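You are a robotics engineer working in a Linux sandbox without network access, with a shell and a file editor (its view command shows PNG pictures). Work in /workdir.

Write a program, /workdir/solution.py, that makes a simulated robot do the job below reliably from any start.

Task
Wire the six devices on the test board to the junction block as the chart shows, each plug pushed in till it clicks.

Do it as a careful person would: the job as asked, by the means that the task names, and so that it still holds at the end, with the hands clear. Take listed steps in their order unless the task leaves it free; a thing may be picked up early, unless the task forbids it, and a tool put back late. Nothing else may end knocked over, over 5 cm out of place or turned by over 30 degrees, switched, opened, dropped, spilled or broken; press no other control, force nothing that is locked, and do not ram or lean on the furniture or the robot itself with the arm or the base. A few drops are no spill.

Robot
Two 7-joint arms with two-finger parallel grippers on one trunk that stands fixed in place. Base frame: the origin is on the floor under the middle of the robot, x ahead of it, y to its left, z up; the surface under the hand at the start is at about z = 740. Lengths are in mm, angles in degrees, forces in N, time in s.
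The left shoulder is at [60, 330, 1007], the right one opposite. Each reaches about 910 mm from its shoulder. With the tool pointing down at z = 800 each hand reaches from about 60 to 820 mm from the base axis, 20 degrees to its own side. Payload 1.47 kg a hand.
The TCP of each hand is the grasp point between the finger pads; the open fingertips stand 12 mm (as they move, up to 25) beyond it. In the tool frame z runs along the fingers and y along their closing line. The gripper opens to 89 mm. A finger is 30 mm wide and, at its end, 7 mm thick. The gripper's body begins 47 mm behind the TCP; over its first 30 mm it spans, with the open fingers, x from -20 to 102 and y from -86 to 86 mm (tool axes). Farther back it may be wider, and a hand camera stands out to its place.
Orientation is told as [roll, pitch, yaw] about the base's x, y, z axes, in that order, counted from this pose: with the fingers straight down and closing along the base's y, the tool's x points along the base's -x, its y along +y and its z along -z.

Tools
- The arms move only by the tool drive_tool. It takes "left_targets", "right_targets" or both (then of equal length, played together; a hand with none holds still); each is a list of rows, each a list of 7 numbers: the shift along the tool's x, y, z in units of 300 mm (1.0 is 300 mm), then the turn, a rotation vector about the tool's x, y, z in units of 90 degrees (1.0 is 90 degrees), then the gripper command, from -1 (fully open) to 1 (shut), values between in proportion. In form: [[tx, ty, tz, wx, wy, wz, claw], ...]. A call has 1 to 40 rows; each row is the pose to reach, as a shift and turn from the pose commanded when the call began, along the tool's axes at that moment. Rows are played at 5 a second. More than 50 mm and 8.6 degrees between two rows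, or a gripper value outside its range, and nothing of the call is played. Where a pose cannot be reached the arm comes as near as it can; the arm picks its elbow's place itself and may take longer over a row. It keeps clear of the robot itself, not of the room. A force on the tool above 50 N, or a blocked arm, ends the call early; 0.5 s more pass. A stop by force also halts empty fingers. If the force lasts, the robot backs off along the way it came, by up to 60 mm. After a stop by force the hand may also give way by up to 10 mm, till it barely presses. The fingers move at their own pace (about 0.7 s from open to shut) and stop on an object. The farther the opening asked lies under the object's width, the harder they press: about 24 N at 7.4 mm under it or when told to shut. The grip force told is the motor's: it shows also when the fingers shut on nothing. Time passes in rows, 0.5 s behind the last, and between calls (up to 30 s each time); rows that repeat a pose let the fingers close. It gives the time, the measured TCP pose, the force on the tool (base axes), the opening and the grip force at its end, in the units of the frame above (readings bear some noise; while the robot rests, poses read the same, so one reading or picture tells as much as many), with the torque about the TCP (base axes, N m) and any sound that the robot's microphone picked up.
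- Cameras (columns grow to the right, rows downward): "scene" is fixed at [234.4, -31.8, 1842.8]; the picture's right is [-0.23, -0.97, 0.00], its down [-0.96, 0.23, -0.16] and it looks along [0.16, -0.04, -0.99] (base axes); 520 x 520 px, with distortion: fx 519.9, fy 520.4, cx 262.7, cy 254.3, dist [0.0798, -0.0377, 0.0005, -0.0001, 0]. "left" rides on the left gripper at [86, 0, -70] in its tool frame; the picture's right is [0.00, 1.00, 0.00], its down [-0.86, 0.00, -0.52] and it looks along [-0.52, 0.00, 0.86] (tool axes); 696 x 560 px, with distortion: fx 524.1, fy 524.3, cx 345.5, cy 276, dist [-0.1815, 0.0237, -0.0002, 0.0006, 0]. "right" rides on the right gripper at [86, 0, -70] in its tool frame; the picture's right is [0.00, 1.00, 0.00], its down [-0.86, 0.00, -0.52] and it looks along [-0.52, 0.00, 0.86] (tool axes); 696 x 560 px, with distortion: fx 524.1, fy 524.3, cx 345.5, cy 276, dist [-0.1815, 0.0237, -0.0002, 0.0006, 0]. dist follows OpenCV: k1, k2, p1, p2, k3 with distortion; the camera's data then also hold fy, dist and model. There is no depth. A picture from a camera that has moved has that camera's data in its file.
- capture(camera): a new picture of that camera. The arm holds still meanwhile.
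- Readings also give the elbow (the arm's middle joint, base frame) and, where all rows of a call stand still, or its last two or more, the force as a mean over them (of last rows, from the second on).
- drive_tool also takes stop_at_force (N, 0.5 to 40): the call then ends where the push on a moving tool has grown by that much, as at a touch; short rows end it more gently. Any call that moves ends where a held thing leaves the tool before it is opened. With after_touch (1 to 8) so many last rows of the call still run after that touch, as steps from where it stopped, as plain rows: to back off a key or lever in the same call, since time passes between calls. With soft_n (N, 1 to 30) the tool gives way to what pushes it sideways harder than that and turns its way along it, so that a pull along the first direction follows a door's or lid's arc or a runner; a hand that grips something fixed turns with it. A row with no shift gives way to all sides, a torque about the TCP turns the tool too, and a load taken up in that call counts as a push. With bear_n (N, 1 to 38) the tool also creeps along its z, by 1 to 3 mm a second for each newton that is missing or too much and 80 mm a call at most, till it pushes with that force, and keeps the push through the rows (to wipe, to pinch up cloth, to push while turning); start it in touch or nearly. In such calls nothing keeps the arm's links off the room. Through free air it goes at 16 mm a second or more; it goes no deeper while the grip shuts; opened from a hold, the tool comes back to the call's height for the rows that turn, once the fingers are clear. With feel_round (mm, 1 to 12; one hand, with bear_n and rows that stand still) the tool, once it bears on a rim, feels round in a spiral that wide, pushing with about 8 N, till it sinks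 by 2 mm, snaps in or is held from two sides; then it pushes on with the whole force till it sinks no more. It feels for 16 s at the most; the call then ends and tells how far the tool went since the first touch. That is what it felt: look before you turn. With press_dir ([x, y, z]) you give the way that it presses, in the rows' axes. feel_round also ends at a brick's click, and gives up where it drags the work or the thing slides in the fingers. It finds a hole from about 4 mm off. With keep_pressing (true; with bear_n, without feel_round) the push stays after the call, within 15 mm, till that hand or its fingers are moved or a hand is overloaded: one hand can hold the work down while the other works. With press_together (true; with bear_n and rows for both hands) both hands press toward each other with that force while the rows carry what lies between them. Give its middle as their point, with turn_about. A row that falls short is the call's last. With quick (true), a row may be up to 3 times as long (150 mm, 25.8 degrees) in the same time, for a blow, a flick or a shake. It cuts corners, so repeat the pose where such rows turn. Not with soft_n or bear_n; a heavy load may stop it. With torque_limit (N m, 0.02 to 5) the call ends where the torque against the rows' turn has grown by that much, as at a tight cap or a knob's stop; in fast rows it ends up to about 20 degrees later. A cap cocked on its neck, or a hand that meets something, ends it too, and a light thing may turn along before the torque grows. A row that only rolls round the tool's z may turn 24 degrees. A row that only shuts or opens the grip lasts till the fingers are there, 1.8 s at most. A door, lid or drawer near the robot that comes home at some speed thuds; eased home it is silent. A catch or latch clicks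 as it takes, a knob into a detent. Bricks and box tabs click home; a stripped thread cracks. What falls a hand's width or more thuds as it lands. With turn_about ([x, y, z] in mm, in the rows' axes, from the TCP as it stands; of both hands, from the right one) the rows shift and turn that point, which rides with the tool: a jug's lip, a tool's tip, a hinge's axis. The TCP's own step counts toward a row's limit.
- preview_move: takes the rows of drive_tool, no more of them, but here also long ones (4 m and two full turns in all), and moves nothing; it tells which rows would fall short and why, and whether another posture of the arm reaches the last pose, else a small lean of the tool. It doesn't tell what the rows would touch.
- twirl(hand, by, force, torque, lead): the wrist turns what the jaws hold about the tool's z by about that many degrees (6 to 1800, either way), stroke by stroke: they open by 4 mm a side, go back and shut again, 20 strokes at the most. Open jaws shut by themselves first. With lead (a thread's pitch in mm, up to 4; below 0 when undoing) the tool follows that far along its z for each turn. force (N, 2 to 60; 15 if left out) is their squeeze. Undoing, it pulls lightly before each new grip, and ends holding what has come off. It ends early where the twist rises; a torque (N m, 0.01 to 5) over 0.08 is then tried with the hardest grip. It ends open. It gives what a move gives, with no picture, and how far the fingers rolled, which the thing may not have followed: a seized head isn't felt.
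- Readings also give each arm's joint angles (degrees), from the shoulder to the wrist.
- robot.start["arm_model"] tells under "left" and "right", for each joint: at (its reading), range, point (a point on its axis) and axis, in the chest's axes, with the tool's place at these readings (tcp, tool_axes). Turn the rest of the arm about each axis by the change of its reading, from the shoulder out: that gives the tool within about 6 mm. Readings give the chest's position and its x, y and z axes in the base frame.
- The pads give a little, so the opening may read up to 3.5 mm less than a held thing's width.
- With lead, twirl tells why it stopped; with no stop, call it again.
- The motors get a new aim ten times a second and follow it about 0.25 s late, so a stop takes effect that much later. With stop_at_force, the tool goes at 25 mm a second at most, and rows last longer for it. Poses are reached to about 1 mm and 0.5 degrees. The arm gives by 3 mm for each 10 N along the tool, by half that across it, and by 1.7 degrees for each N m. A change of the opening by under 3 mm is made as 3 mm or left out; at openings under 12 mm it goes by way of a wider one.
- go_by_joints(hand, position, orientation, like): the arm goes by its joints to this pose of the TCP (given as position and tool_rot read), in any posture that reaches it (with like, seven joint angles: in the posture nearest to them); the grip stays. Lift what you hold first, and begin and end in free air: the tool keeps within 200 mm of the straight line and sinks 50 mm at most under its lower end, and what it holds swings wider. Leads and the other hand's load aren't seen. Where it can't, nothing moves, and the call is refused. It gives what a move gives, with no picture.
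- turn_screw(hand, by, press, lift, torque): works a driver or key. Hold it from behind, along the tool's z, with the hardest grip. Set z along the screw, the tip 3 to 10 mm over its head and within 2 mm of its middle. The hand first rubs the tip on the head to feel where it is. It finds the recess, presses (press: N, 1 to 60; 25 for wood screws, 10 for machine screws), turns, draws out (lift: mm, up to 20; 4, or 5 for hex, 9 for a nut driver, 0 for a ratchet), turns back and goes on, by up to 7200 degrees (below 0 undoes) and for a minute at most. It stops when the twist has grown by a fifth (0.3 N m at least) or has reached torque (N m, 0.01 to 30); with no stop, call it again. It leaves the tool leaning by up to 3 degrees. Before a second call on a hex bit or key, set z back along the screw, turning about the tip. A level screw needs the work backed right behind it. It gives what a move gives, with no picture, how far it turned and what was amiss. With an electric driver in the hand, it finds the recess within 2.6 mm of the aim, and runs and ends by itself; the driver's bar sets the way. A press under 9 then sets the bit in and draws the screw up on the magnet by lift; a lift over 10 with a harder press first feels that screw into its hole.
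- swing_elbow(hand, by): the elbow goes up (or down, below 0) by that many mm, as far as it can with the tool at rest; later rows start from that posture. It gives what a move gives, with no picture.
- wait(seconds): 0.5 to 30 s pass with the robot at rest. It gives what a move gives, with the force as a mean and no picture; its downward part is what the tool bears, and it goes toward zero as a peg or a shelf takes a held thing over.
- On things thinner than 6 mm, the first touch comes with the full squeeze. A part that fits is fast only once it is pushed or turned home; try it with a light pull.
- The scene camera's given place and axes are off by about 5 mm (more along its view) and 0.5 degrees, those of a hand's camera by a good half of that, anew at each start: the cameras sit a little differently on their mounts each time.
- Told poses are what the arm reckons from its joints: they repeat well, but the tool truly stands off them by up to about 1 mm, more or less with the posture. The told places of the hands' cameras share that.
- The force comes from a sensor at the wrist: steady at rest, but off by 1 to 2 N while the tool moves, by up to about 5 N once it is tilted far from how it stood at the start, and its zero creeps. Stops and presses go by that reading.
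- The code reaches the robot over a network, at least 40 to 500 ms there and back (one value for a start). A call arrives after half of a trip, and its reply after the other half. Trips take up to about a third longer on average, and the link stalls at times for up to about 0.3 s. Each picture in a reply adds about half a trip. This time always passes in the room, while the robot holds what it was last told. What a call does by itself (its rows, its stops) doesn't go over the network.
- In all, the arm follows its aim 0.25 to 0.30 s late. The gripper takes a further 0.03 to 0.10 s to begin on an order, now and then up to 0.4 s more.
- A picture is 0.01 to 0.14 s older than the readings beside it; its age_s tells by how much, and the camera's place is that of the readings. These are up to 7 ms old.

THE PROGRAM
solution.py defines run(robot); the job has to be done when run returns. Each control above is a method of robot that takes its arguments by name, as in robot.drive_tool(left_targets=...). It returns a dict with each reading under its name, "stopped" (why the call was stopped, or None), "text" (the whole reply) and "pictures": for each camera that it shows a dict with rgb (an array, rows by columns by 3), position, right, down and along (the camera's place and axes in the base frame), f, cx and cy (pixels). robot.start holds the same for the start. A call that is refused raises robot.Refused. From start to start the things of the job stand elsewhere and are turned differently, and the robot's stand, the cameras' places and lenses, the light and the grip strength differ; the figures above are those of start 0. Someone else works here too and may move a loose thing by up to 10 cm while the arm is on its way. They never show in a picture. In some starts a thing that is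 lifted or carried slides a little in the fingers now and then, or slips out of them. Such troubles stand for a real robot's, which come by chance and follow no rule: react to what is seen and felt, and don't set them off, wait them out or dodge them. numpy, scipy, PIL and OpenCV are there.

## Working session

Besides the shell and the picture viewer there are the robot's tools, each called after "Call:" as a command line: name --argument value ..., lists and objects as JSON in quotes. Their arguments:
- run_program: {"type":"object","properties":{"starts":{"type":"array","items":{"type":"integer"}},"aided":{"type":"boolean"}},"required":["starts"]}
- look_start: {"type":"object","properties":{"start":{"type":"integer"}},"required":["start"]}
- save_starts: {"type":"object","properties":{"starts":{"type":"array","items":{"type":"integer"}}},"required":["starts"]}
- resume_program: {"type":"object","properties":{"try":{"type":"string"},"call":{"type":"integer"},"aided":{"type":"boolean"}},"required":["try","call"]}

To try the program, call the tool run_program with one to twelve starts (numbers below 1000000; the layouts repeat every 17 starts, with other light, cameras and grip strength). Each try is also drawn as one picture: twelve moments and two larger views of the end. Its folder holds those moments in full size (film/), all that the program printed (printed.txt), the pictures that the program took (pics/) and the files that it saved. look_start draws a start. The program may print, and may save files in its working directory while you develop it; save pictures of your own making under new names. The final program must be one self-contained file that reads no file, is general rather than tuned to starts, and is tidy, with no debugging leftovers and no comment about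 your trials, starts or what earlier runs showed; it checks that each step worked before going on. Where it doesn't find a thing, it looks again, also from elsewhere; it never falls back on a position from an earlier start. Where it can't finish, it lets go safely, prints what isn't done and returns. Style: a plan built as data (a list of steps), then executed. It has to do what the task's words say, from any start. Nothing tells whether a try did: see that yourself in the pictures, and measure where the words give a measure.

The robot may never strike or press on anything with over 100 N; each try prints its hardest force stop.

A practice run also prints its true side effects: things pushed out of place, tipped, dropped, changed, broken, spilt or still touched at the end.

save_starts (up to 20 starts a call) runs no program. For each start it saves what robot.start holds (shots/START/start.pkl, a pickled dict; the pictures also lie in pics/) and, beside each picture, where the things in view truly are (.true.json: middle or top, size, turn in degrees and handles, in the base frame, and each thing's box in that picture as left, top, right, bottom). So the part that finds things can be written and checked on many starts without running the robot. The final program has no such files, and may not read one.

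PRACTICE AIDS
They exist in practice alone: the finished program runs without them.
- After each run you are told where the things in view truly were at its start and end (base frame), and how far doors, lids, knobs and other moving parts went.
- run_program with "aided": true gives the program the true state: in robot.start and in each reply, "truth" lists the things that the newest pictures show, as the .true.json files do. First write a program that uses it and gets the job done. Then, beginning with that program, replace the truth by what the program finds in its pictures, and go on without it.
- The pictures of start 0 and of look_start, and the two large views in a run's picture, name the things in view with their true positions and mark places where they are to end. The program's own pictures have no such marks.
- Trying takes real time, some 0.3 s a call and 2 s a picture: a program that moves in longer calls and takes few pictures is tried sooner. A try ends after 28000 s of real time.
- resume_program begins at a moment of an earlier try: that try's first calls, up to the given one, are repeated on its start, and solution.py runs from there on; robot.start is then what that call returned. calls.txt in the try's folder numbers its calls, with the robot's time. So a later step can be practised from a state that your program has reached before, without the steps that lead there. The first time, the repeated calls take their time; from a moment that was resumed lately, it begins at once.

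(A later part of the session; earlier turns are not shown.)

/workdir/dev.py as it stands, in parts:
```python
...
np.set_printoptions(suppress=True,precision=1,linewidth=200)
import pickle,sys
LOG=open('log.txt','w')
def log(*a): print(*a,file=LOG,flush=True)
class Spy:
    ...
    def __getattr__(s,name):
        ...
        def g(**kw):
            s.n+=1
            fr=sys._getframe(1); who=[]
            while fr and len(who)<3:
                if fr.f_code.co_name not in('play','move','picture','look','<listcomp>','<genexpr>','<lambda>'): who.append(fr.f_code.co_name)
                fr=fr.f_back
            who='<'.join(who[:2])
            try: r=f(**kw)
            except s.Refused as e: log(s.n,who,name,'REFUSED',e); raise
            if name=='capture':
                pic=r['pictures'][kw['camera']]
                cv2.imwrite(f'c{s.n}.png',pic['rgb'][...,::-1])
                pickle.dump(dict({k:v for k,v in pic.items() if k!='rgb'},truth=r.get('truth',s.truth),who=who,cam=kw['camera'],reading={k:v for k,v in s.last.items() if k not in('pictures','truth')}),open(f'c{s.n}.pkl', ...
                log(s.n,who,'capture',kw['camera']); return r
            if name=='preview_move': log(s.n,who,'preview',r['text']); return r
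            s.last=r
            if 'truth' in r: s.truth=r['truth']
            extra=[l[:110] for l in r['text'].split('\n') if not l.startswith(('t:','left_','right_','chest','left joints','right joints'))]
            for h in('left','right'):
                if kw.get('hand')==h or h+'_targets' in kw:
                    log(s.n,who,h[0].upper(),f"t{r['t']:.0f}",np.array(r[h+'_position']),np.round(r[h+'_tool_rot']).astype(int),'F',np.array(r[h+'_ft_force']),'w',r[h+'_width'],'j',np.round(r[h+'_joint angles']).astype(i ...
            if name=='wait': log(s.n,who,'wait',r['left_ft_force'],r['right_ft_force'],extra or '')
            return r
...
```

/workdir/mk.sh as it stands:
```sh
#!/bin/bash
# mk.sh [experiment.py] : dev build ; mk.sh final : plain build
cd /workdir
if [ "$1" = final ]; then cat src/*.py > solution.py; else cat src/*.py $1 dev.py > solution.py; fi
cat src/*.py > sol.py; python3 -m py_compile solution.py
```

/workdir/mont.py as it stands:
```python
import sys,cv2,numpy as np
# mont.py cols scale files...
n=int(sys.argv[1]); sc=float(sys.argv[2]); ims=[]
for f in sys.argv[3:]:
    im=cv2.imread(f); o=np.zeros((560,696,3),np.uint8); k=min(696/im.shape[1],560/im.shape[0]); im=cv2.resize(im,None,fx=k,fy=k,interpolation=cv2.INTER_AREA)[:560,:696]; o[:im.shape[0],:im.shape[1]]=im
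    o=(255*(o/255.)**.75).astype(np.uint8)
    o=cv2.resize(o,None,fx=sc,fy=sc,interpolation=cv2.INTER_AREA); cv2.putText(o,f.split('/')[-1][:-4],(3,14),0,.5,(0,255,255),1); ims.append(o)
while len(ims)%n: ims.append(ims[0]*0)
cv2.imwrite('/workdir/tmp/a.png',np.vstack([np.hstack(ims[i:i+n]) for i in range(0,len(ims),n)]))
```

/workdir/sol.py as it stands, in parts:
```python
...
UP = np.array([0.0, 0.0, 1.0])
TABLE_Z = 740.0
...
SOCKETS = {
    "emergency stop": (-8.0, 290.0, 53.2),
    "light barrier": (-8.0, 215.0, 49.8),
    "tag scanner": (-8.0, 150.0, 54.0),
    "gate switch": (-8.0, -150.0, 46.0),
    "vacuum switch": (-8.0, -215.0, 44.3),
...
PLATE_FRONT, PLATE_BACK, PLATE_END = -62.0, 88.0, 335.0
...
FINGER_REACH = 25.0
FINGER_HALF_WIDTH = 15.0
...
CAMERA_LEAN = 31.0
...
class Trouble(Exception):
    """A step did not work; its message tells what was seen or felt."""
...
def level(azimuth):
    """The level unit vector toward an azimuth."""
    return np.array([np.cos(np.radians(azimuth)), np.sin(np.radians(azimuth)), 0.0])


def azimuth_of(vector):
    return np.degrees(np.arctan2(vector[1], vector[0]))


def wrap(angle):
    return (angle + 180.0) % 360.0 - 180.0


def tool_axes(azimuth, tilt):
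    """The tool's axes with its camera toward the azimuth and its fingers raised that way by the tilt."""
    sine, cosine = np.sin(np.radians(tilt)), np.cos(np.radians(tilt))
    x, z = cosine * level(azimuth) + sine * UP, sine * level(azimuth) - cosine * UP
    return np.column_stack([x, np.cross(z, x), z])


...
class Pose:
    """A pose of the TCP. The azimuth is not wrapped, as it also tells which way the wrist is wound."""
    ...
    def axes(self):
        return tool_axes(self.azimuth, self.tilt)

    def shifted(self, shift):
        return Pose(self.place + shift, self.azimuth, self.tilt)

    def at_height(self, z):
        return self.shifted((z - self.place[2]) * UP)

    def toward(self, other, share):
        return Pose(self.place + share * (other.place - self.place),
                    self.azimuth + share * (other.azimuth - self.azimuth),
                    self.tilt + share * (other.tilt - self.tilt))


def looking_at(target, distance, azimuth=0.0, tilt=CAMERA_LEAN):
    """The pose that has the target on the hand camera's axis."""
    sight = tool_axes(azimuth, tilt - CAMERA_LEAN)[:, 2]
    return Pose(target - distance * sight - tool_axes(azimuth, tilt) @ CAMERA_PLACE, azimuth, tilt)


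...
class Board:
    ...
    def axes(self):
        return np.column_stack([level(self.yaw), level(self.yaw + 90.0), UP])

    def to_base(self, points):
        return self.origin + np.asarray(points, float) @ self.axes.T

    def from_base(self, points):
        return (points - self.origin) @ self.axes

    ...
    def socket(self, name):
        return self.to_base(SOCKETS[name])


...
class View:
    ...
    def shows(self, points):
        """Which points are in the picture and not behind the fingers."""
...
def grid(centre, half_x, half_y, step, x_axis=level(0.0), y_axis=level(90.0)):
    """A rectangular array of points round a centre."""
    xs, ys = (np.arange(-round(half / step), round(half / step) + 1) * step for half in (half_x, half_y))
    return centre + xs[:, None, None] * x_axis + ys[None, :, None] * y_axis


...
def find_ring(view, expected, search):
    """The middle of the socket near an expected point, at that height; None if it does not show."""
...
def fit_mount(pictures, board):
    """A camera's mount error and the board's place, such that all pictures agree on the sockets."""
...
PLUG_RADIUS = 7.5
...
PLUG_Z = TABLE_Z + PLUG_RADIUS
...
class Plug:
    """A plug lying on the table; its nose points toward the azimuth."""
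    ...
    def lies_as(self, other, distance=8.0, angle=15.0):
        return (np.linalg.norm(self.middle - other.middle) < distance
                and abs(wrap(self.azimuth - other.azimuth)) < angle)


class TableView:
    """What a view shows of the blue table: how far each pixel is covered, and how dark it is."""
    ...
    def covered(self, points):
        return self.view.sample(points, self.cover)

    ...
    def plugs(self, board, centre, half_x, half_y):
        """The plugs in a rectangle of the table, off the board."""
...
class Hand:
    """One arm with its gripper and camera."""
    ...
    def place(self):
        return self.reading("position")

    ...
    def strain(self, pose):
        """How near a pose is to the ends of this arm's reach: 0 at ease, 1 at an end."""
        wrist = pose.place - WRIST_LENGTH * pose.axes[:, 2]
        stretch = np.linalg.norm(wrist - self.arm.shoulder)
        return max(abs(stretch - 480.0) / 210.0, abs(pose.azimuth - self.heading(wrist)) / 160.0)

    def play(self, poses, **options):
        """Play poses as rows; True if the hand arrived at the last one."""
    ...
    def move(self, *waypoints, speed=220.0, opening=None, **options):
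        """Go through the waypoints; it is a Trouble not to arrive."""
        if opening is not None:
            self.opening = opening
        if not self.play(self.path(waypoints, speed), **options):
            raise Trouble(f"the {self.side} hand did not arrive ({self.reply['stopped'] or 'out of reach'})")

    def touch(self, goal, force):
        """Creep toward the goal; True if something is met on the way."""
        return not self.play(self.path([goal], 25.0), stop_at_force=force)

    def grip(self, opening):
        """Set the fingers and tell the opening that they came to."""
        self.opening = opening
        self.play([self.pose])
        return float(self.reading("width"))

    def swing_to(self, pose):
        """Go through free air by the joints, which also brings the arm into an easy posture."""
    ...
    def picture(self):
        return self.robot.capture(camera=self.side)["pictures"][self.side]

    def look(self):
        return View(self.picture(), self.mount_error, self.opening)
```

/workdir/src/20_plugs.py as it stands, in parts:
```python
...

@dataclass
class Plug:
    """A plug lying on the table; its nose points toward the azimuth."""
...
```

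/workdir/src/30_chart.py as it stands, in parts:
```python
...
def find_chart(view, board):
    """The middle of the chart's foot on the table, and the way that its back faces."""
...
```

View /workdir/tmp/a.png

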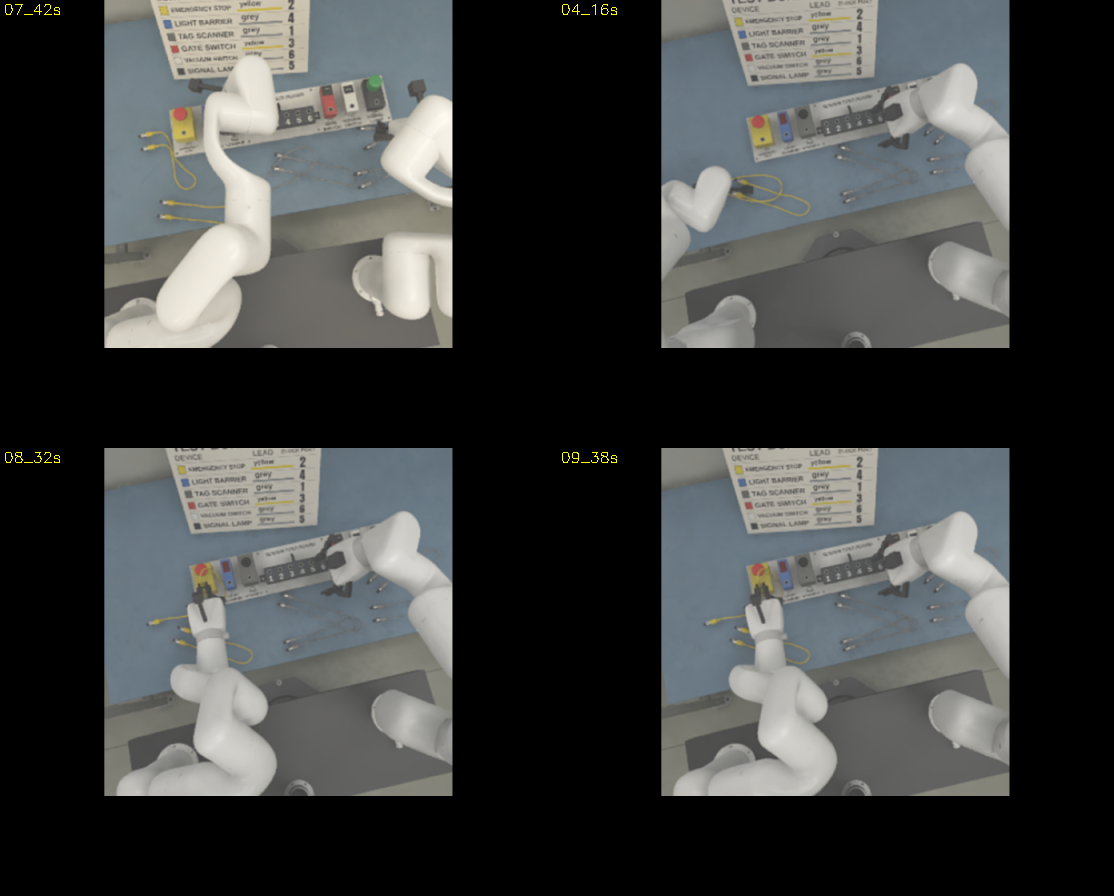

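```bash
cd /workdir && cat > src/25_map.py <<'EOF'


class TableMap:
    """What the pictures so far tell of the table: where loose plugs lie, and where it is bare."""
    STEP = 2.0

    def __init__(self, board):
        self.board = board
        self.points = grid(np.array([board.origin[0] - 100.0, board.origin[1], TABLE_Z + 2.0]), 320, 760, self.STEP)
        self.bare = np.zeros(self.points.shape[:2], bool)
        self.plugs = []

    def update(self, view):
        """Take in a view, and tell the plugs that it shows."""
        table, shown = TableView(view), view.shows(self.points)
        if not shown.any():
            return []
        self.bare[shown] = table.covered(self.points)[shown] < 0.45
        low, high = self.points[shown].min(axis=0), self.points[shown].max(axis=0)
        found = table.plugs(self.board, (low + high) / 2, *(high - low)[:2] / 2)
        unseen = [plug for plug in self.plugs if not view.shows(grid(plug.middle, 35, 35, 35)).all()
                  and not any(plug.lies_as(other, 12.0, 181.0) for other in found)]
        self.plugs = unseen + found
        return found

    def lookup(self, values, points):
        """The values of an array over the map at some points; zero off the map."""
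        places = np.moveaxis((points - self.points[0, 0])[..., :2] / self.STEP, -1, 0)
        return ndimage.map_coordinates(np.float32(values), places, order=1)

    def room(self, points):
        """How far each point is from anything but bare table."""
        return self.lookup(ndimage.distance_transform_edt(self.bare) * self.STEP, points)
EOF
cat > src/50_job.py <<'EOF'


# ---------------------------------------------------------------- holding a plug

# The fingers take a plug at a slant, with the camera on the side of its cable. Raising the
# fingers by a right angle then stands the plug on its nose, and the wrist stays clear of the table.
PICK_TILT, PLUG_IN_TILT = -20.0, 70.0
NOSE_IN_TOOL = np.array([-26.9, 0.0, 33.1])
GRIP_OPENING, RELEASE_OPENING = 28.0, 24.0
TRAVEL_Z = TABLE_Z + 230.0
HANGING_Z = TABLE_Z + 470.0
# Corners of the camera and of the gripper's body, in the tool's axes.
GRIPPER_CORNERS = np.array([(x, y, -47.0) for x, half in ((102.0, 25.0), (60.0, 25.0), (20.0, 65.0), (-20.0, 65.0))
                            for y in (-half, 0.0, half)])


def nose_at(place, azimuth, tilt=PLUG_IN_TILT):
    """The pose that has the held plug's nose at a place."""
    return Pose(place - tool_axes(azimuth, tilt) @ NOSE_IN_TOOL, azimuth, tilt)


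def over_plug(plug, azimuth, tilt):
    """The pose that has the fingers round a plug's body, their lowest corner just on the table."""
    sine, cosine = np.sin(np.radians(abs(tilt))), np.cos(np.radians(tilt))
    to_axis = FINGER_REACH - (PLUG_RADIUS - FINGER_HALF_WIDTH * sine) / cosine
    return Pose(plug.middle - 3.7 * level(plug.azimuth) - to_axis * tool_axes(azimuth, tilt)[:, 2], azimuth, tilt)


class Job:
    """The state of the work, and the steps that a plan is made of."""

    def __init__(self, robot):
        self.robot = robot
        self.hands = [Hand(robot, side) for side in ("left", "right")]
        self.board = self.table = None
        self.links = []

    # ------------------------------------------------------------ getting to know the place

    def park(self, hand):
        side = np.sign(hand.arm.shoulder[1])
        rest = Pose(np.array([380.0, side * 600.0, TABLE_Z + 330.0]), side * 20.0, CAMERA_LEAN)
        if np.linalg.norm(hand.place - rest.place) > 20.0:
            self.rise(hand)
            hand.swing_to(rest)

    def rise(self, hand):
        if hand.place[2] < TRAVEL_Z - 10.0:
            hand.move(hand.pose.at_height(TRAVEL_Z))

    def bring(self, hand, pose):
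        """Bring an empty hand to a pose in free air, with the other hand out of its way."""
        self.park(self.other(hand))
        self.rise(hand)
        above = pose.at_height(max(pose.place[2], TRAVEL_Z))
        hand.swing_to(above)
        hand.move(pose)

    def other(self, hand):
        return self.hands[1 - self.hands.index(hand)]

    def hand_near(self, point):
        return self.hands[0 if point[1] > 0.0 else 1]

    def find_board(self):
        for y in (0.0, -200.0, 200.0):
            target = np.array([560.0, y, TABLE_Z])
            hand = self.hand_near(target)
            self.bring(hand, looking_at(target, 420.0))
            self.board = find_board([hand.look()])
            if self.board:
                return
        raise Trouble("the junction block is not in view")

    def calibrate(self, hand):
        """Look at the sockets from several sides, to learn how the camera sits on its mount."""
        side, pictures = np.sign(hand.arm.shoulder[1]), []
        poses = [looking_at(self.board.to_base([0.0, side * left, 45.0]), distance, side * azimuth, tilt)
                 for left, distance, azimuth, tilt in ((60, 230, -65, 20), (160, 230, 65, 20),
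                                                       (220, 220, 0, 31), (110, 210, 0, 65))]
        self.bring(hand, poses[0])
        for pose in poses:
            hand.move(pose)
            pictures.append(hand.picture())
        hand.mount_error, hand.board = fit_mount(pictures, self.board)
        self.board = hand.board

    def read_chart(self):
        foot, facing = self.board.to_base([PLATE_BACK + 70.0, 0.0, 0.0]), 0.0
        for _ in range(3):
            hand = self.hand_near(foot)
            self.bring(hand, looking_at(foot + 20.0 * UP, 460.0, facing / 2, 68.0))
            view = hand.look()
            foot, facing = find_chart(view, self.board)
            try:
                self.links = read_chart(view, foot, facing)
                return
            except Trouble as trouble:
                last = trouble
        raise last

    def survey(self):
        """Map the table in front of the board."""
        self.table = TableMap(self.board)
        for ahead, left in ((-170, 420), (-200, 140), (-200, -140), (-170, -420)):
            target = self.board.to_base([ahead, left, 0.0])
            hand = self.hand_near(target)
            self.bring(hand, looking_at(target, 440.0, 0.0, 20.0))
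            self.table.update(hand.look())

    # ------------------------------------------------------------ picking up

    def hits_board(self, pose):
        corners = self.board.from_base(pose.place + GRIPPER_CORNERS @ pose.axes.T)
        return np.any((corners[:, 0] > -42.0) & (corners[:, 0] < PLATE_BACK + 10.0)
                      & (np.abs(corners[:, 1]) < PLATE_END + 5.0) & (corners[:, 2] < 100.0))

    def fingers_fit(self, plug):
        spots = np.array([plug.middle + along * level(plug.azimuth) + across * level(plug.azimuth + 90.0)
                          for along in np.arange(-22.0, 10.0, 2.0) for side in (-1, 1)
                          for across in side * np.arange(13.0, 23.0, 2.0)])
        return self.table.lookup(self.table.bare, spots).mean()

    def pick_pose(self, hand, plug):
        heading = hand.heading(plug.middle)
        return over_plug(plug, heading + wrap(plug.azimuth + 180.0 - heading), PICK_TILT)

    def plug_in_azimuth(self, hand, socket):
        return self.board.yaw + np.clip(wrap(hand.heading(self.board.socket(socket)) - self.board.yaw), -12.0, 12.0)

    def effort(self, hand, plug, socket):
        pose = self.pick_pose(hand, plug)
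        seated = nose_at(self.board.socket(socket), self.plug_in_azimuth(hand, socket))
        return (max(hand.strain(pose), hand.strain(seated), 0.6) + 2.0 * self.hits_board(pose)
                + 5.0 * (1.0 - self.fingers_fit(plug)))

    def look_closely(self, hand, place, azimuth, distance=260.0):
        heading = hand.heading(place)
        self.bring(hand, looking_at(place, distance, heading + np.clip(wrap(azimuth - heading), -140.0, 140.0), 20.0))
        return self.table.update(hand.look())

    def grasp(self, hand, pose):
        above = pose.shifted(12.0 * UP)
        hand.move(above.at_height(hand.place[2]).toward(above, 0.3), above.shifted(50.0 * UP), above,
                  opening=GRIP_OPENING)
        if not hand.touch(pose.shifted(-3.0 * UP), 3.0) or hand.place[2] > pose.place[2] + 3.0:
            raise Trouble("the fingers did not come down on the table")
        hand.move(hand.pose.shifted(0.8 * UP))
        if abs(hand.grip(0.0) - 2 * PLUG_RADIUS) > 2.0:
            raise Trouble("the fingers did not close on a plug")

    def take(self, hand, plug):
        seen = self.look_closely(hand, plug.middle, plug.azimuth + 180.0)
        seen = [other for other in seen if other.lies_as(plug)]
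        if not seen:
            raise Trouble("the plug is not where it was")
        self.grasp(hand, self.pick_pose(hand, seen[0]))
        self.table.plugs.remove(seen[0])

    # ------------------------------------------------------------ laying out and plugging in

    def hanging(self, spot, azimuth):
        return Pose(np.append((spot - 55.0 * level(azimuth))[:2], HANGING_Z), azimuth, CAMERA_LEAN)

    def lay_tail(self, hand, link):
        """Lift the held lead clear of the table and lay its other plug down on a free spot."""
        port, device = self.board.socket(link.port), self.board.socket(link.device)
        azimuth = self.plug_in_azimuth(hand, link.port)
        ahead, left, _ = self.board.from_base(hand.place)
        start = self.hanging(self.board.to_base([np.clip(ahead, -200.0, -130.0), left, 0.0]), azimuth)
        hand.move(hand.pose.shifted(120.0 * UP), start, speed=150.0)
        side = np.sign(SOCKETS[link.device][1])
        middle = self.board.to_base([-170.0, SOCKETS[link.port][1] + side * 200.0, 0.0])
        hand.move(self.hanging(middle, azimuth), speed=120.0)
        self.table.update(hand.look())
        spots = grid(middle, 60, 90, 5.0).reshape(-1, 3)
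        way = level(self.board.yaw - side * 80.0)
        room = np.min([self.table.room(spots + along * way) for along in (0.0, 25.0, 50.0)], axis=0)
        spot = spots[np.argmax(np.minimum(room, 45.0) - 0.03 * np.linalg.norm(spots - middle, axis=1))]
        over = self.hanging(spot, azimuth)
        hand.move(over, speed=100.0)
        hand.move(over.shifted(-40.0 * UP), over.shifted(120.0 * way - 180.0 * UP), speed=100.0)
        return Plug(np.append((spot + 25.0 * way)[:2], PLUG_Z), wrap(azimuth_of(-way)), link.colour, 0.0)

    def plug_in(self, hand, socket):
        azimuth, mouth = self.plug_in_azimuth(hand, socket), hand.board.socket(socket)
        hand.move(nose_at(mouth + 110.0 * UP - 40.0 * level(azimuth), azimuth), nose_at(mouth + 70.0 * UP, azimuth),
                  nose_at(mouth + 30.0 * UP, azimuth), speed=150.0)
        ring = find_ring(hand.look(), mouth, 3.0)
        if ring is not None:
            mouth = ring
        hand.move(nose_at(mouth + 8.0 * UP, azimuth))
        hand.touch(nose_at(mouth - 12.0 * UP, azimuth), 4.0)
        down = (hand.pose.axes.T @ -UP).tolist()
        hand.play([hand.pose] * 10, bear_n=20.0, press_dir=down)
        if "snap" not in hand.reply["text"]:
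            hand.play([hand.pose] * 10, bear_n=22.0, press_dir=down, feel_round=4.0)
            if "snap" not in hand.reply["text"]:
                raise Trouble(f"the plug did not click into {socket}")
        hand.grip(RELEASE_OPENING)
        back = hand.pose.shifted(-45.0 * hand.pose.axes[:, 2])
        hand.move(back, back.shifted(-30.0 * level(azimuth)).at_height(TRAVEL_Z), speed=150.0)

    def connect(self, link):
        choices = [(self.effort(hand, plug, link.port), hand, plug) for hand in self.hands
                   for plug in self.table.plugs if plug.colour == link.colour]
        _, hand, plug = min(choices, key=lambda choice: choice[0])
        self.take(hand, plug)
        tail = self.lay_tail(hand, link)
        known = list(self.table.plugs)
        self.plug_in(hand, link.port)
        hand = self.hand_near(self.board.socket(link.device))
        seen = self.look_closely(hand, tail.middle, tail.azimuth + 180.0, 300.0)
        seen = [plug for plug in seen if plug.colour == link.colour and not any(plug.lies_as(old) for old in known)]
        plug = min(seen, key=lambda plug: np.linalg.norm(plug.middle - tail.middle))
        print("tail", (plug.middle - tail.middle).round(), round(wrap(plug.azimuth - tail.azimuth)))
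        self.grasp(hand, self.pick_pose(hand, plug))
        self.table.plugs.remove(plug)
        hand.move(hand.pose.shifted(100.0 * UP))
        self.plug_in(hand, link.device)


def run(robot):
    job = Job(robot)
    job.find_board()
    for hand in job.hands[::-1]:
        job.calibrate(hand)
    job.read_chart()
    job.survey()
    for link in sorted(job.links, key=lambda link: abs(SOCKETS[link.device][1])):
        job.connect(link)
    for hand in job.hands:
        job.park(hand)
EOF
cat > e2.py <<'EOF'

_lay=Job.lay_tail
_pi=Job.plug_in
def pi(self,hand,socket):
    o=self.other(hand)
    _pi(self,hand,socket)
    self.robot.capture(camera='scene') if False else None
Job.plug_in=pi
_run0=run
def run(robot):
    try: _run0(robot)
    except Exception as e:
        import traceback; traceback.print_exc(limit=-3,file=sys.stdout)
EOF
./mk.sh e2.py
```

```text
(no output)
```

Call:
run_program --starts '[7,10]' --aided true

```text
start 7: the program ran to its end; ended at 87 s after 53 calls; force stops 0; side effects: tb grey4 a is still touched; picture: runs/007_start7/film.png
truly, at the start (base frame, mm): yellow lead middle [260.0, 182.0, 727.0]; yellow plug middle [319.0, 301.0, 747.0], turned -38.0 degrees; yellow plug middle [351.0, 275.0, 747.0], turned -39.0 degrees; grey lead middle [286.0, -241.0, 740.0]; grey plug middle [316.0, -110.0, 747.0], turned -22.0 degrees; grey plug middle [354.0, -126.0, 747.0], turned -22.0 degrees; grey lead middle [341.0, -486.0, 743.0]; grey plug middle [337.0, -352.0, 747.0], turned 172.0 degrees; grey plug middle [379.0, -357.0, 747.0], turned 171.0 degrees; yellow lead middle [471.0, 63.0, 743.0]; yellow plug middle [415.0, 172.0, 747.0], turned 38.0 degrees; yellow plug middle [448.0, 197.0, 747.0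], turned -143.0 degrees; grey lead middle [429.0, -189.0, 743.0]; grey plug middle [440.0, -55.0, 747.0], turned 166.0 degrees; grey plug middle [481.0, -65.0, 747.0], turned 164.0 degrees; grey lead middle [482.0, -527.0, 743.0]
truly, at the end (base frame, mm): yellow lead middle [260.0, 182.0, 727.0]; grey lead middle [286.0, -241.0, 740.0]; grey plug middle [316.0, -110.0, 747.0], turned -22.0 degrees; grey plug middle [354.0, -126.0, 747.0], turned -22.0 degrees; grey lead middle [341.0, -486.0, 743.0]; grey plug middle [337.0, -352.0, 747.0], turned 172.0 degrees; grey plug middle [379.0, -357.0, 747.0], turned 171.0 degrees; yellow lead middle [471.0, 63.0, 743.0]; yellow plug middle [415.0, 172.0, 747.0], turned 38.0 degrees; yellow plug middle [448.0, 197.0, 747.0], turned -143.0 degrees; grey lead middle [429.0, -189.0, 743.0]; grey plug middle [440.0, -55.0, 748.0], turned 149.0 degrees; grey plug middle [481.0, -65.0, 747.0], turned 164.0 degrees; grey lead middle [482.0, -527.0, 743.0]; grey plug middle [441.0, -399.0, 747.0], turned -171.0 degrees; grey plug middle [482.0, -392.0, 747.0], turned -172.0 degrees
Traceback (most recent call last):
  File "solution.py", line 850, in connect
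    self.take(hand, plug)
    ~~~~~~~~~^^^^^^^^^^^^
  File "solution.py", line 800, in take
    self.table.plugs.remove(seen[0])
    ~~~~~~~~~~~~~~~~~~~~~~~^^^^^^^^^
  File "<string>", line 14, in __eq__
ValueError: The truth value of an array with more than one element is ambiguous. Use a.any() or a.all()

start 10: the program ran to its end; ended at 103 s after 53 calls; force stops 0; side effects: tb grey1 b is still touched; picture: runs/007_start10/film.png
truly, at the start (base frame, mm): yellow lead middle [390.0, 229.0, 743.0]; yellow plug middle [364.0, 361.0, 747.0], turned 4.0 degrees; yellow plug middle [406.0, 363.0, 747.0], turned -178.0 degrees; grey lead middle [299.0, -146.0, 743.0]; grey plug middle [294.0, -12.0, 747.0], turned 173.0 degrees; grey plug middle [335.0, -17.0, 747.0], turned 171.0 degrees; grey lead middle [271.0, -458.0, 743.0]; grey plug middle [284.0, -324.0, 747.0], turned 165.0 degrees; grey plug middle [324.0, -334.0, 747.0], turned 165.0 degrees; yellow lead middle [432.0, 228.0, 744.0]; yellow plug middle [472.0, 356.0, 747.0], turned -26.0 degrees; yellow plug middle [511.0, 337.0, 747.0], turned -26.0 degrees; grey lead middle [400.0, -142.0, 743.0]; grey plug middle [400.0, -7.0, 747.0], turned 171.0 degrees; grey plug middle [442.0, -14.0, 747.0], turned 169.0 degrees; grey lead middle [424.0, -408.0, 743.0]
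truly, at the end (base frame, mm): yellow lead middle [390.0, 229.0, 743.0]; grey lead middle [299.0, -146.0, 743.0]; grey plug middle [294.0, -12.0, 747.0], turned 173.0 degrees; grey plug middle [335.0, -17.0, 748.0], turned 165.0 degrees; grey lead middle [271.0, -458.0, 743.0]; grey plug middle [284.0, -324.0, 747.0], turned 165.0 degrees; grey plug middle [324.0, -334.0, 747.0], turned 165.0 degrees; yellow lead middle [432.0, 228.0, 744.0]; yellow plug middle [472.0, 356.0, 747.0], turned -26.0 degrees; yellow plug middle [511.0, 337.0, 747.0], turned -26.0 degrees; grey lead middle [400.0, -142.0, 743.0]; grey plug middle [400.0, -7.0, 747.0], turned 171.0 degrees; grey plug middle [442.0, -14.0, 747.0], turned 169.0 degrees; grey lead middle [424.0, -408.0, 743.0]; grey plug middle [403.0, -279.0, 747.0], turned -173.0 degrees; grey plug middle [445.0, -273.0, 747.0], turned -173.0 degrees
Traceback (most recent call last):
  File "solution.py", line 850, in connect
    self.take(hand, plug)
    ~~~~~~~~~^^^^^^^^^^^^
  File "solution.py", line 800, in take
    self.table.plugs.remove(seen[0])
    ~~~~~~~~~~~~~~~~~~~~~~~^^^^^^^^^
  File "<string>", line 14, in __eq__
ValueError: The truth value of an array with more than one element is ambiguous. Use a.any() or a.all()
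```

```bash
cd /workdir; sed -i 's/^@dataclass\nclass Plug//' src/20_plugs.py && python3 - <<'EOF'
s=open('/workdir/src/20_plugs.py').read()
s=s.replace("@dataclass\nclass Plug:","@dataclass(eq=False)\nclass Plug:")
open('/workdir/src/20_plugs.py','w').write(s)
EOF
cut -c1-170 runs/007_start7/log.txt; ls runs/007_start7/c*.png
```

```text
1 swing_to<park L t3 [ 379.8  599.9 1069.7] [   0   31 -160] F [ 0.1 -0.9 -0.4] w 88.8 j [-39 -33  -6 141  13  44 -31] 
2 swing_to<bring R t6 [ 522.     0.2 1055.6] [   0   31 -180] F [-0.1  0.6 -0.2] w 88.8 j [ 34   0   8 111 -28  48  57] 
3 bring<find_board R t7 [ 522.4    0.1 1055.7] [   0   31 -180] F [-0.2  0.5 -0.2] w 88.8 j [ 33   0   8 111 -28  48  57] 
4 find_board<run capture right
5 swing_to<bring R t10 [ 560.1 -224.   969.5] [   0   20 -115] F [ 0.4 -0.3 -0.6] w 88.8 j [ 14   1  -8 120  22  51 -72] 
6 bring<calibrate R t12 [ 560.4 -224.1  915.6] [   0   20 -115] F [ 0.4 -0.4 -0.4] w 88.8 j [ 14   5  -7 124  26  44 -76] 
7 calibrate<run R t13 [ 560.5 -224.2  916. ] [   0   20 -115] F [ 0.4 -0.4 -0.2] w 88.8 j [ 14   5  -7 124  26  44 -76] 
8 calibrate<run capture right
9 calibrate<run R t17 [ 559.4 -299.9  916.1] [  0  20 115] F [-0.4  0.6  0.5] w 88.8 j [ 16   6  -5 121 -25  50  91] 
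10 calibrate<run capture right
11 calibrate<run R t20 [ 525.9 -371.1  901.2] [  0  31 180] F [-0.1  0.9 -0.5] w 88.8 j [ 24  -9 -31 152  -7   6  -2] 
12 calibrate<run capture right
13 calibrate<run R t22 [ 475.4 -261.8  851.6] [   0   65 -180] F [-0.1  1.5 -1. ] w 88.8 j [ 11  29   9 166  20 -80   1] 
14 calibrate<run capture right
15 rise<park R t24 [ 474.7 -261.2  970.1] [   0   65 -180] F [-0.3  1.7 -0.9] w 88.8 j [ 13 -12  14 172  32 -46  -8] 
16 swing_to<park R t27 [ 379.6 -600.1 1070.4] [  0  31 160] F [-0.3  0.8  0. ] w 88.8 j [-38 -33  -6 141  13  44 -31] 
17 swing_to<bring L t30 [562.5 -78.5 969.9] [  0  20 115] F [ 0.  -0.2  0.3] w 88.8 j [ 36  22   0  94  12  47 -35] 
18 bring<calibrate L t32 [561.6 -81.6 915.3] [  0  20 115] F [ 0.2 -0.1  0.3] w 88.8 j [ 36  25   2  98  14  40 -37] 
19 calibrate<run L t33 [561.6 -81.4 915.2] [  0  20 115] F [ 0.1 -0.1  0.3] w 88.8 j [ 36  25   2  98  14  40 -37] 
20 calibrate<run capture left
21 calibrate<run L t38 [562.   -4.7 914.9] [   0   20 -115] F [-0.3  0.3 -0.3] w 88.8 j [ 66  37 -35  82   1  70 100] 
22 calibrate<run capture left
23 calibrate<run L t41 [529.8  66.2 900. ] [   0   31 -180] F [-0.3 -0.6 -0.3] w 88.8 j [ 69   7 -39 132 -35  20  63] 
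24 calibrate<run capture left
25 calibrate<run L t43 [476.9 -42.6 851.4] [   0   65 -180] F [-0.4 -1.3 -0.5] w 88.8 j [100  29 -48 127 -97  33 150] 
26 calibrate<run capture left
27 rise<park L t45 [477.2 -43.2 969.8] [  0  65 180] F [-0.1 -0.9 -0.3] w 88.8 j [107   7 -53 129 -90  43 127] 
28 swing_to<park L t49 [ 379.5  599.7 1070.3] [   0   31 -160] F [-0.1 -0.2  0. ] w 88.8 j [-38 -33  -6 141  13  44 -32] 
29 swing_to<bring R t52 [ 481.7 -150.6 1021. ] [  0  68 180] F [-0.1  1.4 -0.8] w 88.8 j [-41 -55  59 162 -38 -21  80] 
30 bring<read_chart R t53 [ 481.4 -149.9 1022.5] [  0  68 180] F [ 0.   2.  -0.8] w 88.8 j [-40 -55  59 162 -38 -22  80] 
31 read_chart<run capture right
32 swing_to<park R t56 [ 379.8 -599.7 1070.2] [  0  31 160] F [-0.2  0.6  0.3] w 88.8 j [-38 -33  -6 141  13  44 -31] 
33 swing_to<bring L t58 [ 424.5  269.7 1076.9] [  0  20 180] F [-0.2 -0.3  0.1] w 88.8 j [  9 -37   2 138  -3  60  12] 
34 bring<survey L t59 [ 425.5  269.3 1077.1] [   0   20 -180] F [-0.2 -0.4 -0.2] w 88.8 j [  9 -37   1 138  -3  59  12] 
35 survey<run capture left
36 swing_to<park L t62 [ 379.3  600.3 1070.1] [   0   31 -160] F [ 0.  -0.6 -0.1] w 88.8 j [-38 -33  -6 141  13  44 -32] 
37 swing_to<bring R t64 [ 394.7   -9.8 1076.8] [  0  20 180] F [-0.1  0.2 -0.1] w 88.8 j [ 46 -14   4 118 -16  64  56] 
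38 bring<survey R t65 [ 394.9  -10.3 1076.8] [  0  20 180] F [-0.2  0.1 -0.1] w 88.8 j [ 46 -14   4 118 -16  63  56] 
39 survey<run capture right
40 swing_to<bring R t68 [ 394.7 -290.4 1076.7] [  0  20 180] F [0.2 0.3 0.2] w 88.8 j [  7 -44   1 142  -2  62   8] 
41 bring<survey R t69 [ 394.9 -289.9 1076.7] [  0  20 180] F [0.2 0.3 0.1] w 88.8 j [  7 -44   1 142  -2  62   8] 
42 survey<run capture right
43 swing_to<bring R t72 [ 425.  -569.4 1077. ] [   0   20 -180] F [-0.1  0.4 -0.1] w 88.8 j [-37 -21  -2 125  14  61 -44] 
44 bring<survey R t73 [ 425.  -570.6 1076.9] [   0   20 -180] F [-0.6 -0.6 -0.1] w 88.8 j [-37 -21  -2 125  13  61 -44] 
45 survey<run capture right
46 swing_to<park R t75 [ 379.9 -599.4 1070.6] [  0  31 160] F [-0.3  0.7  0.4] w 88.8 j [-39 -33  -5 141  14  44 -31] 
47 swing_to<bring L t78 [441.6 -47.8 970. ] [ 0 20 77] F [0.3 0.1 0. ] w 88.8 j [ 36   7   2 112  22  55 -76] 
48 bring<look_closely L t81 [440.7 -49.2 907.7] [ 0 20 77] F [0.4 0.3 0.4] w 88.8 j [ 36  11   3 117  24  46 -80] 
49 look_closely<take capture left
50 grasp<take L t84 [436.8 -66.9 780.2] [  0 -20  76] F [0.1 0.5 0.3] w 27.6 j [ 53  38  -2  95 -16  61 -42] 
51 touch<grasp L t86 [437.  -67.1 768.4] [  0 -20  76] F [-0.2  0.6  0.8] w 27.6 j [ 53  39  -1  95 -17  60 -42] ['stopped in row 5 (left hand): the force on the tool cha
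52 grasp<take L t86 [437.1 -67.3 769.8] [  0 -20  76] F [-0.3  0.4  0.2] w 27.6 j [ 53  39  -1  96 -17  60 -42] 
53 grip<grasp L t87 [436.9 -67.3 769.9] [  0 -20  76] F [-0.6  0.8  0.4] w 14.8 j [ 54  39  -2  95 -17  60 -41] 
runs/007_start7/c10.png
runs/007_start7/c12.png
runs/007_start7/c14.png
runs/007_start7/c20.png
runs/007_start7/c22.png
runs/007_start7/c24.png
runs/007_start7/c26.png
runs/007_start7/c31.png
runs/007_start7/c35.png
runs/007_start7/c39.png
runs/007_start7/c4.png
runs/007_start7/c42.png
runs/007_start7/c45.png
runs/007_start7/c49.png
runs/007_start7/c8.png
```

```bash
cd /workdir && python3 - <<'EOF'
s=open('dev.py').read()
s=s.replace("import pickle,sys\n","import pickle,sys,time\nT0=time.time()\n")
s=s.replace("""f"t{r['t']:.0f}",""","""f"t{r['t']:.0f}/{time.time()-T0:.0f}",""")
s=s.replace("'j',np.round(r[h+'_joint angles']).astype(int),extra or '')","extra or '')")
s=s.replace("extra=[l[:110]","extra=[l[:150]")
open('dev.py','w').write(s)
s=open('src/50_job.py').read()
s=s.replace("""        above = pose.at_height(max(pose.place[2], TRAVEL_Z))
        hand.swing_to(above)
        hand.move(pose)
""","""        hand.swing_to(pose.at_height(max(pose.place[2], TRAVEL_Z)))
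        if pose.place[2] < TRAVEL_Z:
            hand.move(pose)
""")
open('src/50_job.py','w').write(s)
EOF
./mk.sh e2.py
```

```text
(no output)
```

Call:
run_program --starts '[7,10]' --aided true

```text
start 7: the program ran to its end; ended at 124 s after 58 calls; force stops 0; side effects: tb grey4 a is still touched; picture: runs/008_start7/film.png
truly, at the start (base frame, mm): yellow lead middle [260.0, 182.0, 727.0]; yellow plug middle [319.0, 301.0, 747.0], turned -38.0 degrees; yellow plug middle [351.0, 275.0, 747.0], turned -39.0 degrees; grey lead middle [286.0, -241.0, 740.0]; grey plug middle [316.0, -110.0, 747.0], turned -22.0 degrees; grey plug middle [354.0, -126.0, 747.0], turned -22.0 degrees; grey lead middle [341.0, -486.0, 743.0]; grey plug middle [337.0, -352.0, 747.0], turned 172.0 degrees; grey plug middle [379.0, -357.0, 747.0], turned 171.0 degrees; yellow lead middle [471.0, 63.0, 743.0]; yellow plug middle [415.0, 172.0, 747.0], turned 38.0 degrees; yellow plug middle [448.0, 197.0, 747.0], turned -143.0 degrees; grey lead middle [429.0, -189.0, 743.0]; grey plug middle [440.0, -55.0, 747.0], turned 166.0 degrees; grey plug middle [481.0, -65.0, 747.0], turned 164.0 degrees; grey lead middle [482.0, -527.0, 743.0]
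truly, at the end (base frame, mm): yellow lead middle [258.0, 184.0, 727.0]; yellow plug middle [351.0, 275.0, 748.0], turned -41.0 degrees; grey lead middle [286.0, -241.0, 740.0]; grey plug middle [316.0, -110.0, 747.0], turned -22.0 degrees; grey plug middle [354.0, -126.0, 747.0], turned -22.0 degrees; grey lead middle [341.0, -486.0, 743.0]; grey plug middle [337.0, -352.0, 747.0], turned 172.0 degrees; grey plug middle [379.0, -357.0, 747.0], turned 171.0 degrees; yellow lead middle [471.0, 63.0, 743.0]; grey lead middle [559.0, -19.0, 798.0]; grey plug middle [566.0, -64.0, 800.0], turned -28.0 degrees; grey lead middle [482.0, -527.0, 743.0]; grey plug middle [441.0, -399.0, 747.0], turned -171.0 degrees; grey plug middle [482.0, -392.0, 747.0], turned -172.0 degrees; wiring chart middle [793.0, -240.0, 873.0], turned -101.0 degrees
Traceback (most recent call last):
  File "solution.py", line 853, in connect
    self.plug_in(hand, link.port)
    ~~~~~~~~~~~~^^^^^^^^^^^^^^^^^
  File "solution.py", line 881, in pi
    _pi(self,hand,socket)
    ~~~^^^^^^^^^^^^^^^^^^
  File "solution.py", line 841, in plug_in
    raise Trouble(f"the plug did not click into {socket}")
<run_path>.Trouble: the plug did not click into port 1

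start 10: the program ran to its end; ended at 130 s after 59 calls; force stops 0; side effects: none; picture: runs/008_start10/film.png
truly, at the start (base frame, mm): yellow lead middle [390.0, 229.0, 743.0]; yellow plug middle [364.0, 361.0, 747.0], turned 4.0 degrees; yellow plug middle [406.0, 363.0, 747.0], turned -178.0 degrees; grey lead middle [299.0, -146.0, 743.0]; grey plug middle [294.0, -12.0, 747.0], turned 173.0 degrees; grey plug middle [335.0, -17.0, 747.0], turned 171.0 degrees; grey lead middle [271.0, -458.0, 743.0]; grey plug middle [284.0, -324.0, 747.0], turned 165.0 degrees; grey plug middle [324.0, -334.0, 747.0], turned 165.0 degrees; yellow lead middle [432.0, 228.0, 744.0]; yellow plug middle [472.0, 356.0, 747.0], turned -26.0 degrees; yellow plug middle [511.0, 337.0, 747.0], turned -26.0 degrees; grey lead middle [400.0, -142.0, 743.0]; grey plug middle [400.0, -7.0, 747.0], turned 171.0 degrees; grey plug middle [442.0, -14.0, 747.0], turned 169.0 degrees; grey lead middle [424.0, -408.0, 743.0]
truly, at the end (base frame, mm): yellow lead middle [390.0, 229.0, 743.0]; yellow plug middle [364.0, 361.0, 747.0], turned 4.0 degrees; yellow plug middle [406.0, 363.0, 747.0], turned -178.0 degrees; grey lead middle [299.0, -146.0, 743.0]; grey plug middle [294.0, -12.0, 747.0], turned 173.0 degrees; grey plug middle [335.0, -17.0, 747.0], turned 171.0 degrees; grey lead middle [271.0, -458.0, 743.0]; grey plug middle [284.0, -324.0, 747.0], turned 165.0 degrees; grey plug middle [324.0, -334.0, 747.0], turned 165.0 degrees; yellow lead middle [432.0, 228.0, 744.0]; yellow plug middle [472.0, 356.0, 747.0], turned -26.0 degrees; yellow plug middle [511.0, 337.0, 747.0], turned -26.0 degrees; grey lead middle [508.0, 28.0, 798.0]; grey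 plug middle [518.0, -15.0, 795.0], turned -20.0 degrees; grey lead middle [424.0, -408.0, 743.0]; grey plug middle [403.0, -279.0, 747.0], turned -173.0 degrees
Traceback (most recent call last):
  File "solution.py", line 881, in pi
    _pi(self,hand,socket)
    ~~~^^^^^^^^^^^^^^^^^^
  File "solution.py", line 844, in plug_in
    hand.move(back, back.shifted(-30.0 * level(azimuth)).at_height(TRAVEL_Z), speed=150.0)
    ~~~~~~~~~^^^^^^^^^^^^^^^^^^^^^^^^^^^^^^^^^^^^^^^^^^^^^^^^^^^^^^^^^^^^^^^^^^^^^^^^^^^^^
  File "solution.py", line 617, in move
    raise Trouble(f"the {self.side} hand did not arrive ({self.reply['stopped'] or 'out of reach'})")
<run_path>.Trouble: the left hand did not arrive (out of reach)
```

```bash
cd /workdir; tail -n 16 runs/008_start7/log.txt | cut -c1-330; echo; tail -n 13 runs/008_start10/log.txt | cut -c1-330; python3 mont.py 3 0.7 $(ls -v runs/008_start7/c*.png | tail -3) $(ls -v runs/008_start10/c*.png | tail -3)
```

```text
43 look_closely<take capture left
44 grasp<take L t81/93 [436.6 -66.2 780.7] [  0 -20  76] F [-0.2  0.5  0.3] w 27.6 
45 touch<grasp L t83/95 [436.7 -66.5 768.6] [  0 -20  76] F [-0.3  0.3  0.8] w 27.6 ["stopped in row 5 (left hand): the force on the tool changed by as much as was asked; the commanded pose now lies on the row's line, as far along as th"]
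46 grasp<take L t84/95 [436.7 -66.4 769.5] [  0 -20  76] F [0.  0.2 0.2] w 27.6 
47 grip<grasp L t84/96 [436.7 -66.4 769.5] [  0 -20  76] F [0.  0.2 0.4] w 14.8 
48 lay_tail<connect L t89/105 [ 383.3  -56.5 1210.3] [  0  31 168] F [-0.1 -0.2 -0.6] w 14.8 
49 lay_tail<connect L t92/111 [ 344.3  145.4 1210. ] [  0  31 168] F [-0.1 -0.2 -0.6] w 14.8 
50 lay_tail<connect capture left
51 lay_tail<connect L t95/120 [ 334.3   95.2 1210.3] [  0  31 168] F [-0.1 -0.1 -0.2] w 14.8 
52 lay_tail<connect L t98/127 [ 354.6  -22.4 1030.3] [  0  31 168] F [-0.3  0.  -0.3] w 14.8 
53 plug_in<pi L t101/134 [546.3 -61.  846.5] [ -1  70 167] F [-0.3 -0.9 -0.5] w 14.8 
54 plug_in<pi capture left
55 plug_in<pi L t103/138 [546.5 -60.9 824.9] [ -1  70 167] F [-0.5 -1.2 -0.2] w 14.8 
56 touch<plug_in L t104/141 [547.1 -60.5 813.3] [ -1  70 167] F [ 1.4 -2.  -3. ] w 14.8 ["stopped in row 5 (left hand): the force on the tool changed by as much as was asked; the commanded pose now lies on the row's line, as far along as th"]
57 plug_in<pi L t107/146 [549.7 -61.1 810. ] [  1  72 170] F [-6.2  6.2 21.4] w 14.8 
58 plug_in<pi L t124/177 [544.2 -57.  810.1] [  1  72 165] F [-3.4  0.  10.5] w 14.8 ['the left tool went since the first touch: [-5.4, 3.9, -0.1]']

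47 grip<grasp L t100/108 [397.9 -20.  769.2] [  0 -20  81] F [ 0.1 -0.1  0.2] w 14.8 
48 lay_tail<connect L t105/118 [ 332.4   -8.  1210.3] [  0  31 168] F [ 0.8  0.8 -0.5] w 14.8 
49 lay_tail<connect L t108/124 [ 292.7  197.4 1209.3] [  0  31 168] F [ 0.8  0.7 -0.3] w 14.8 
50 lay_tail<connect capture left
51 lay_tail<connect L t112/135 [ 267.6  137.3 1209.3] [  0  31 168] F [ 0.8  0.7 -0.5] w 14.8 
52 lay_tail<connect L t116/143 [ 288.3   18.7 1029.4] [  0  31 168] F [ 0.7  0.7 -0.3] w 14.8 
53 plug_in<pi L t119/150 [495.8  -9.1 846.2] [  0  70 168] F [ 1.4  1.2 -0.3] w 14.8 
54 plug_in<pi capture left
55 plug_in<pi L t121/155 [494.9 -10.1 824.2] [  0  70 168] F [ 1.6  1.2 -0.2] w 14.8 
56 touch<plug_in L t122/158 [495.7 -10.2 817.7] [  0  70 168] F [2.  0.9 0.6] w 14.8 ["stopped in row 5 (left hand): the force on the tool changed by as much as was asked; the commanded pose now lies on the row's line, as far along as th"]
57 plug_in<pi L t125/162 [496.2 -10.2 807.2] [  1  72 169] F [ 2.2  1.8 18.9] w 14.8 ['heard: snap']
58 grip<plug_in L t127/165 [496.1 -10.7 802.5] [  0  71 168] F [ 2.1  1.5 11.9] w 23.7 
59 plug_in<pi L t130/169 [427.3   4.3 958.9] [  0  70 168] F [ 1.6  1.3 -0.2] w 23.7 
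```

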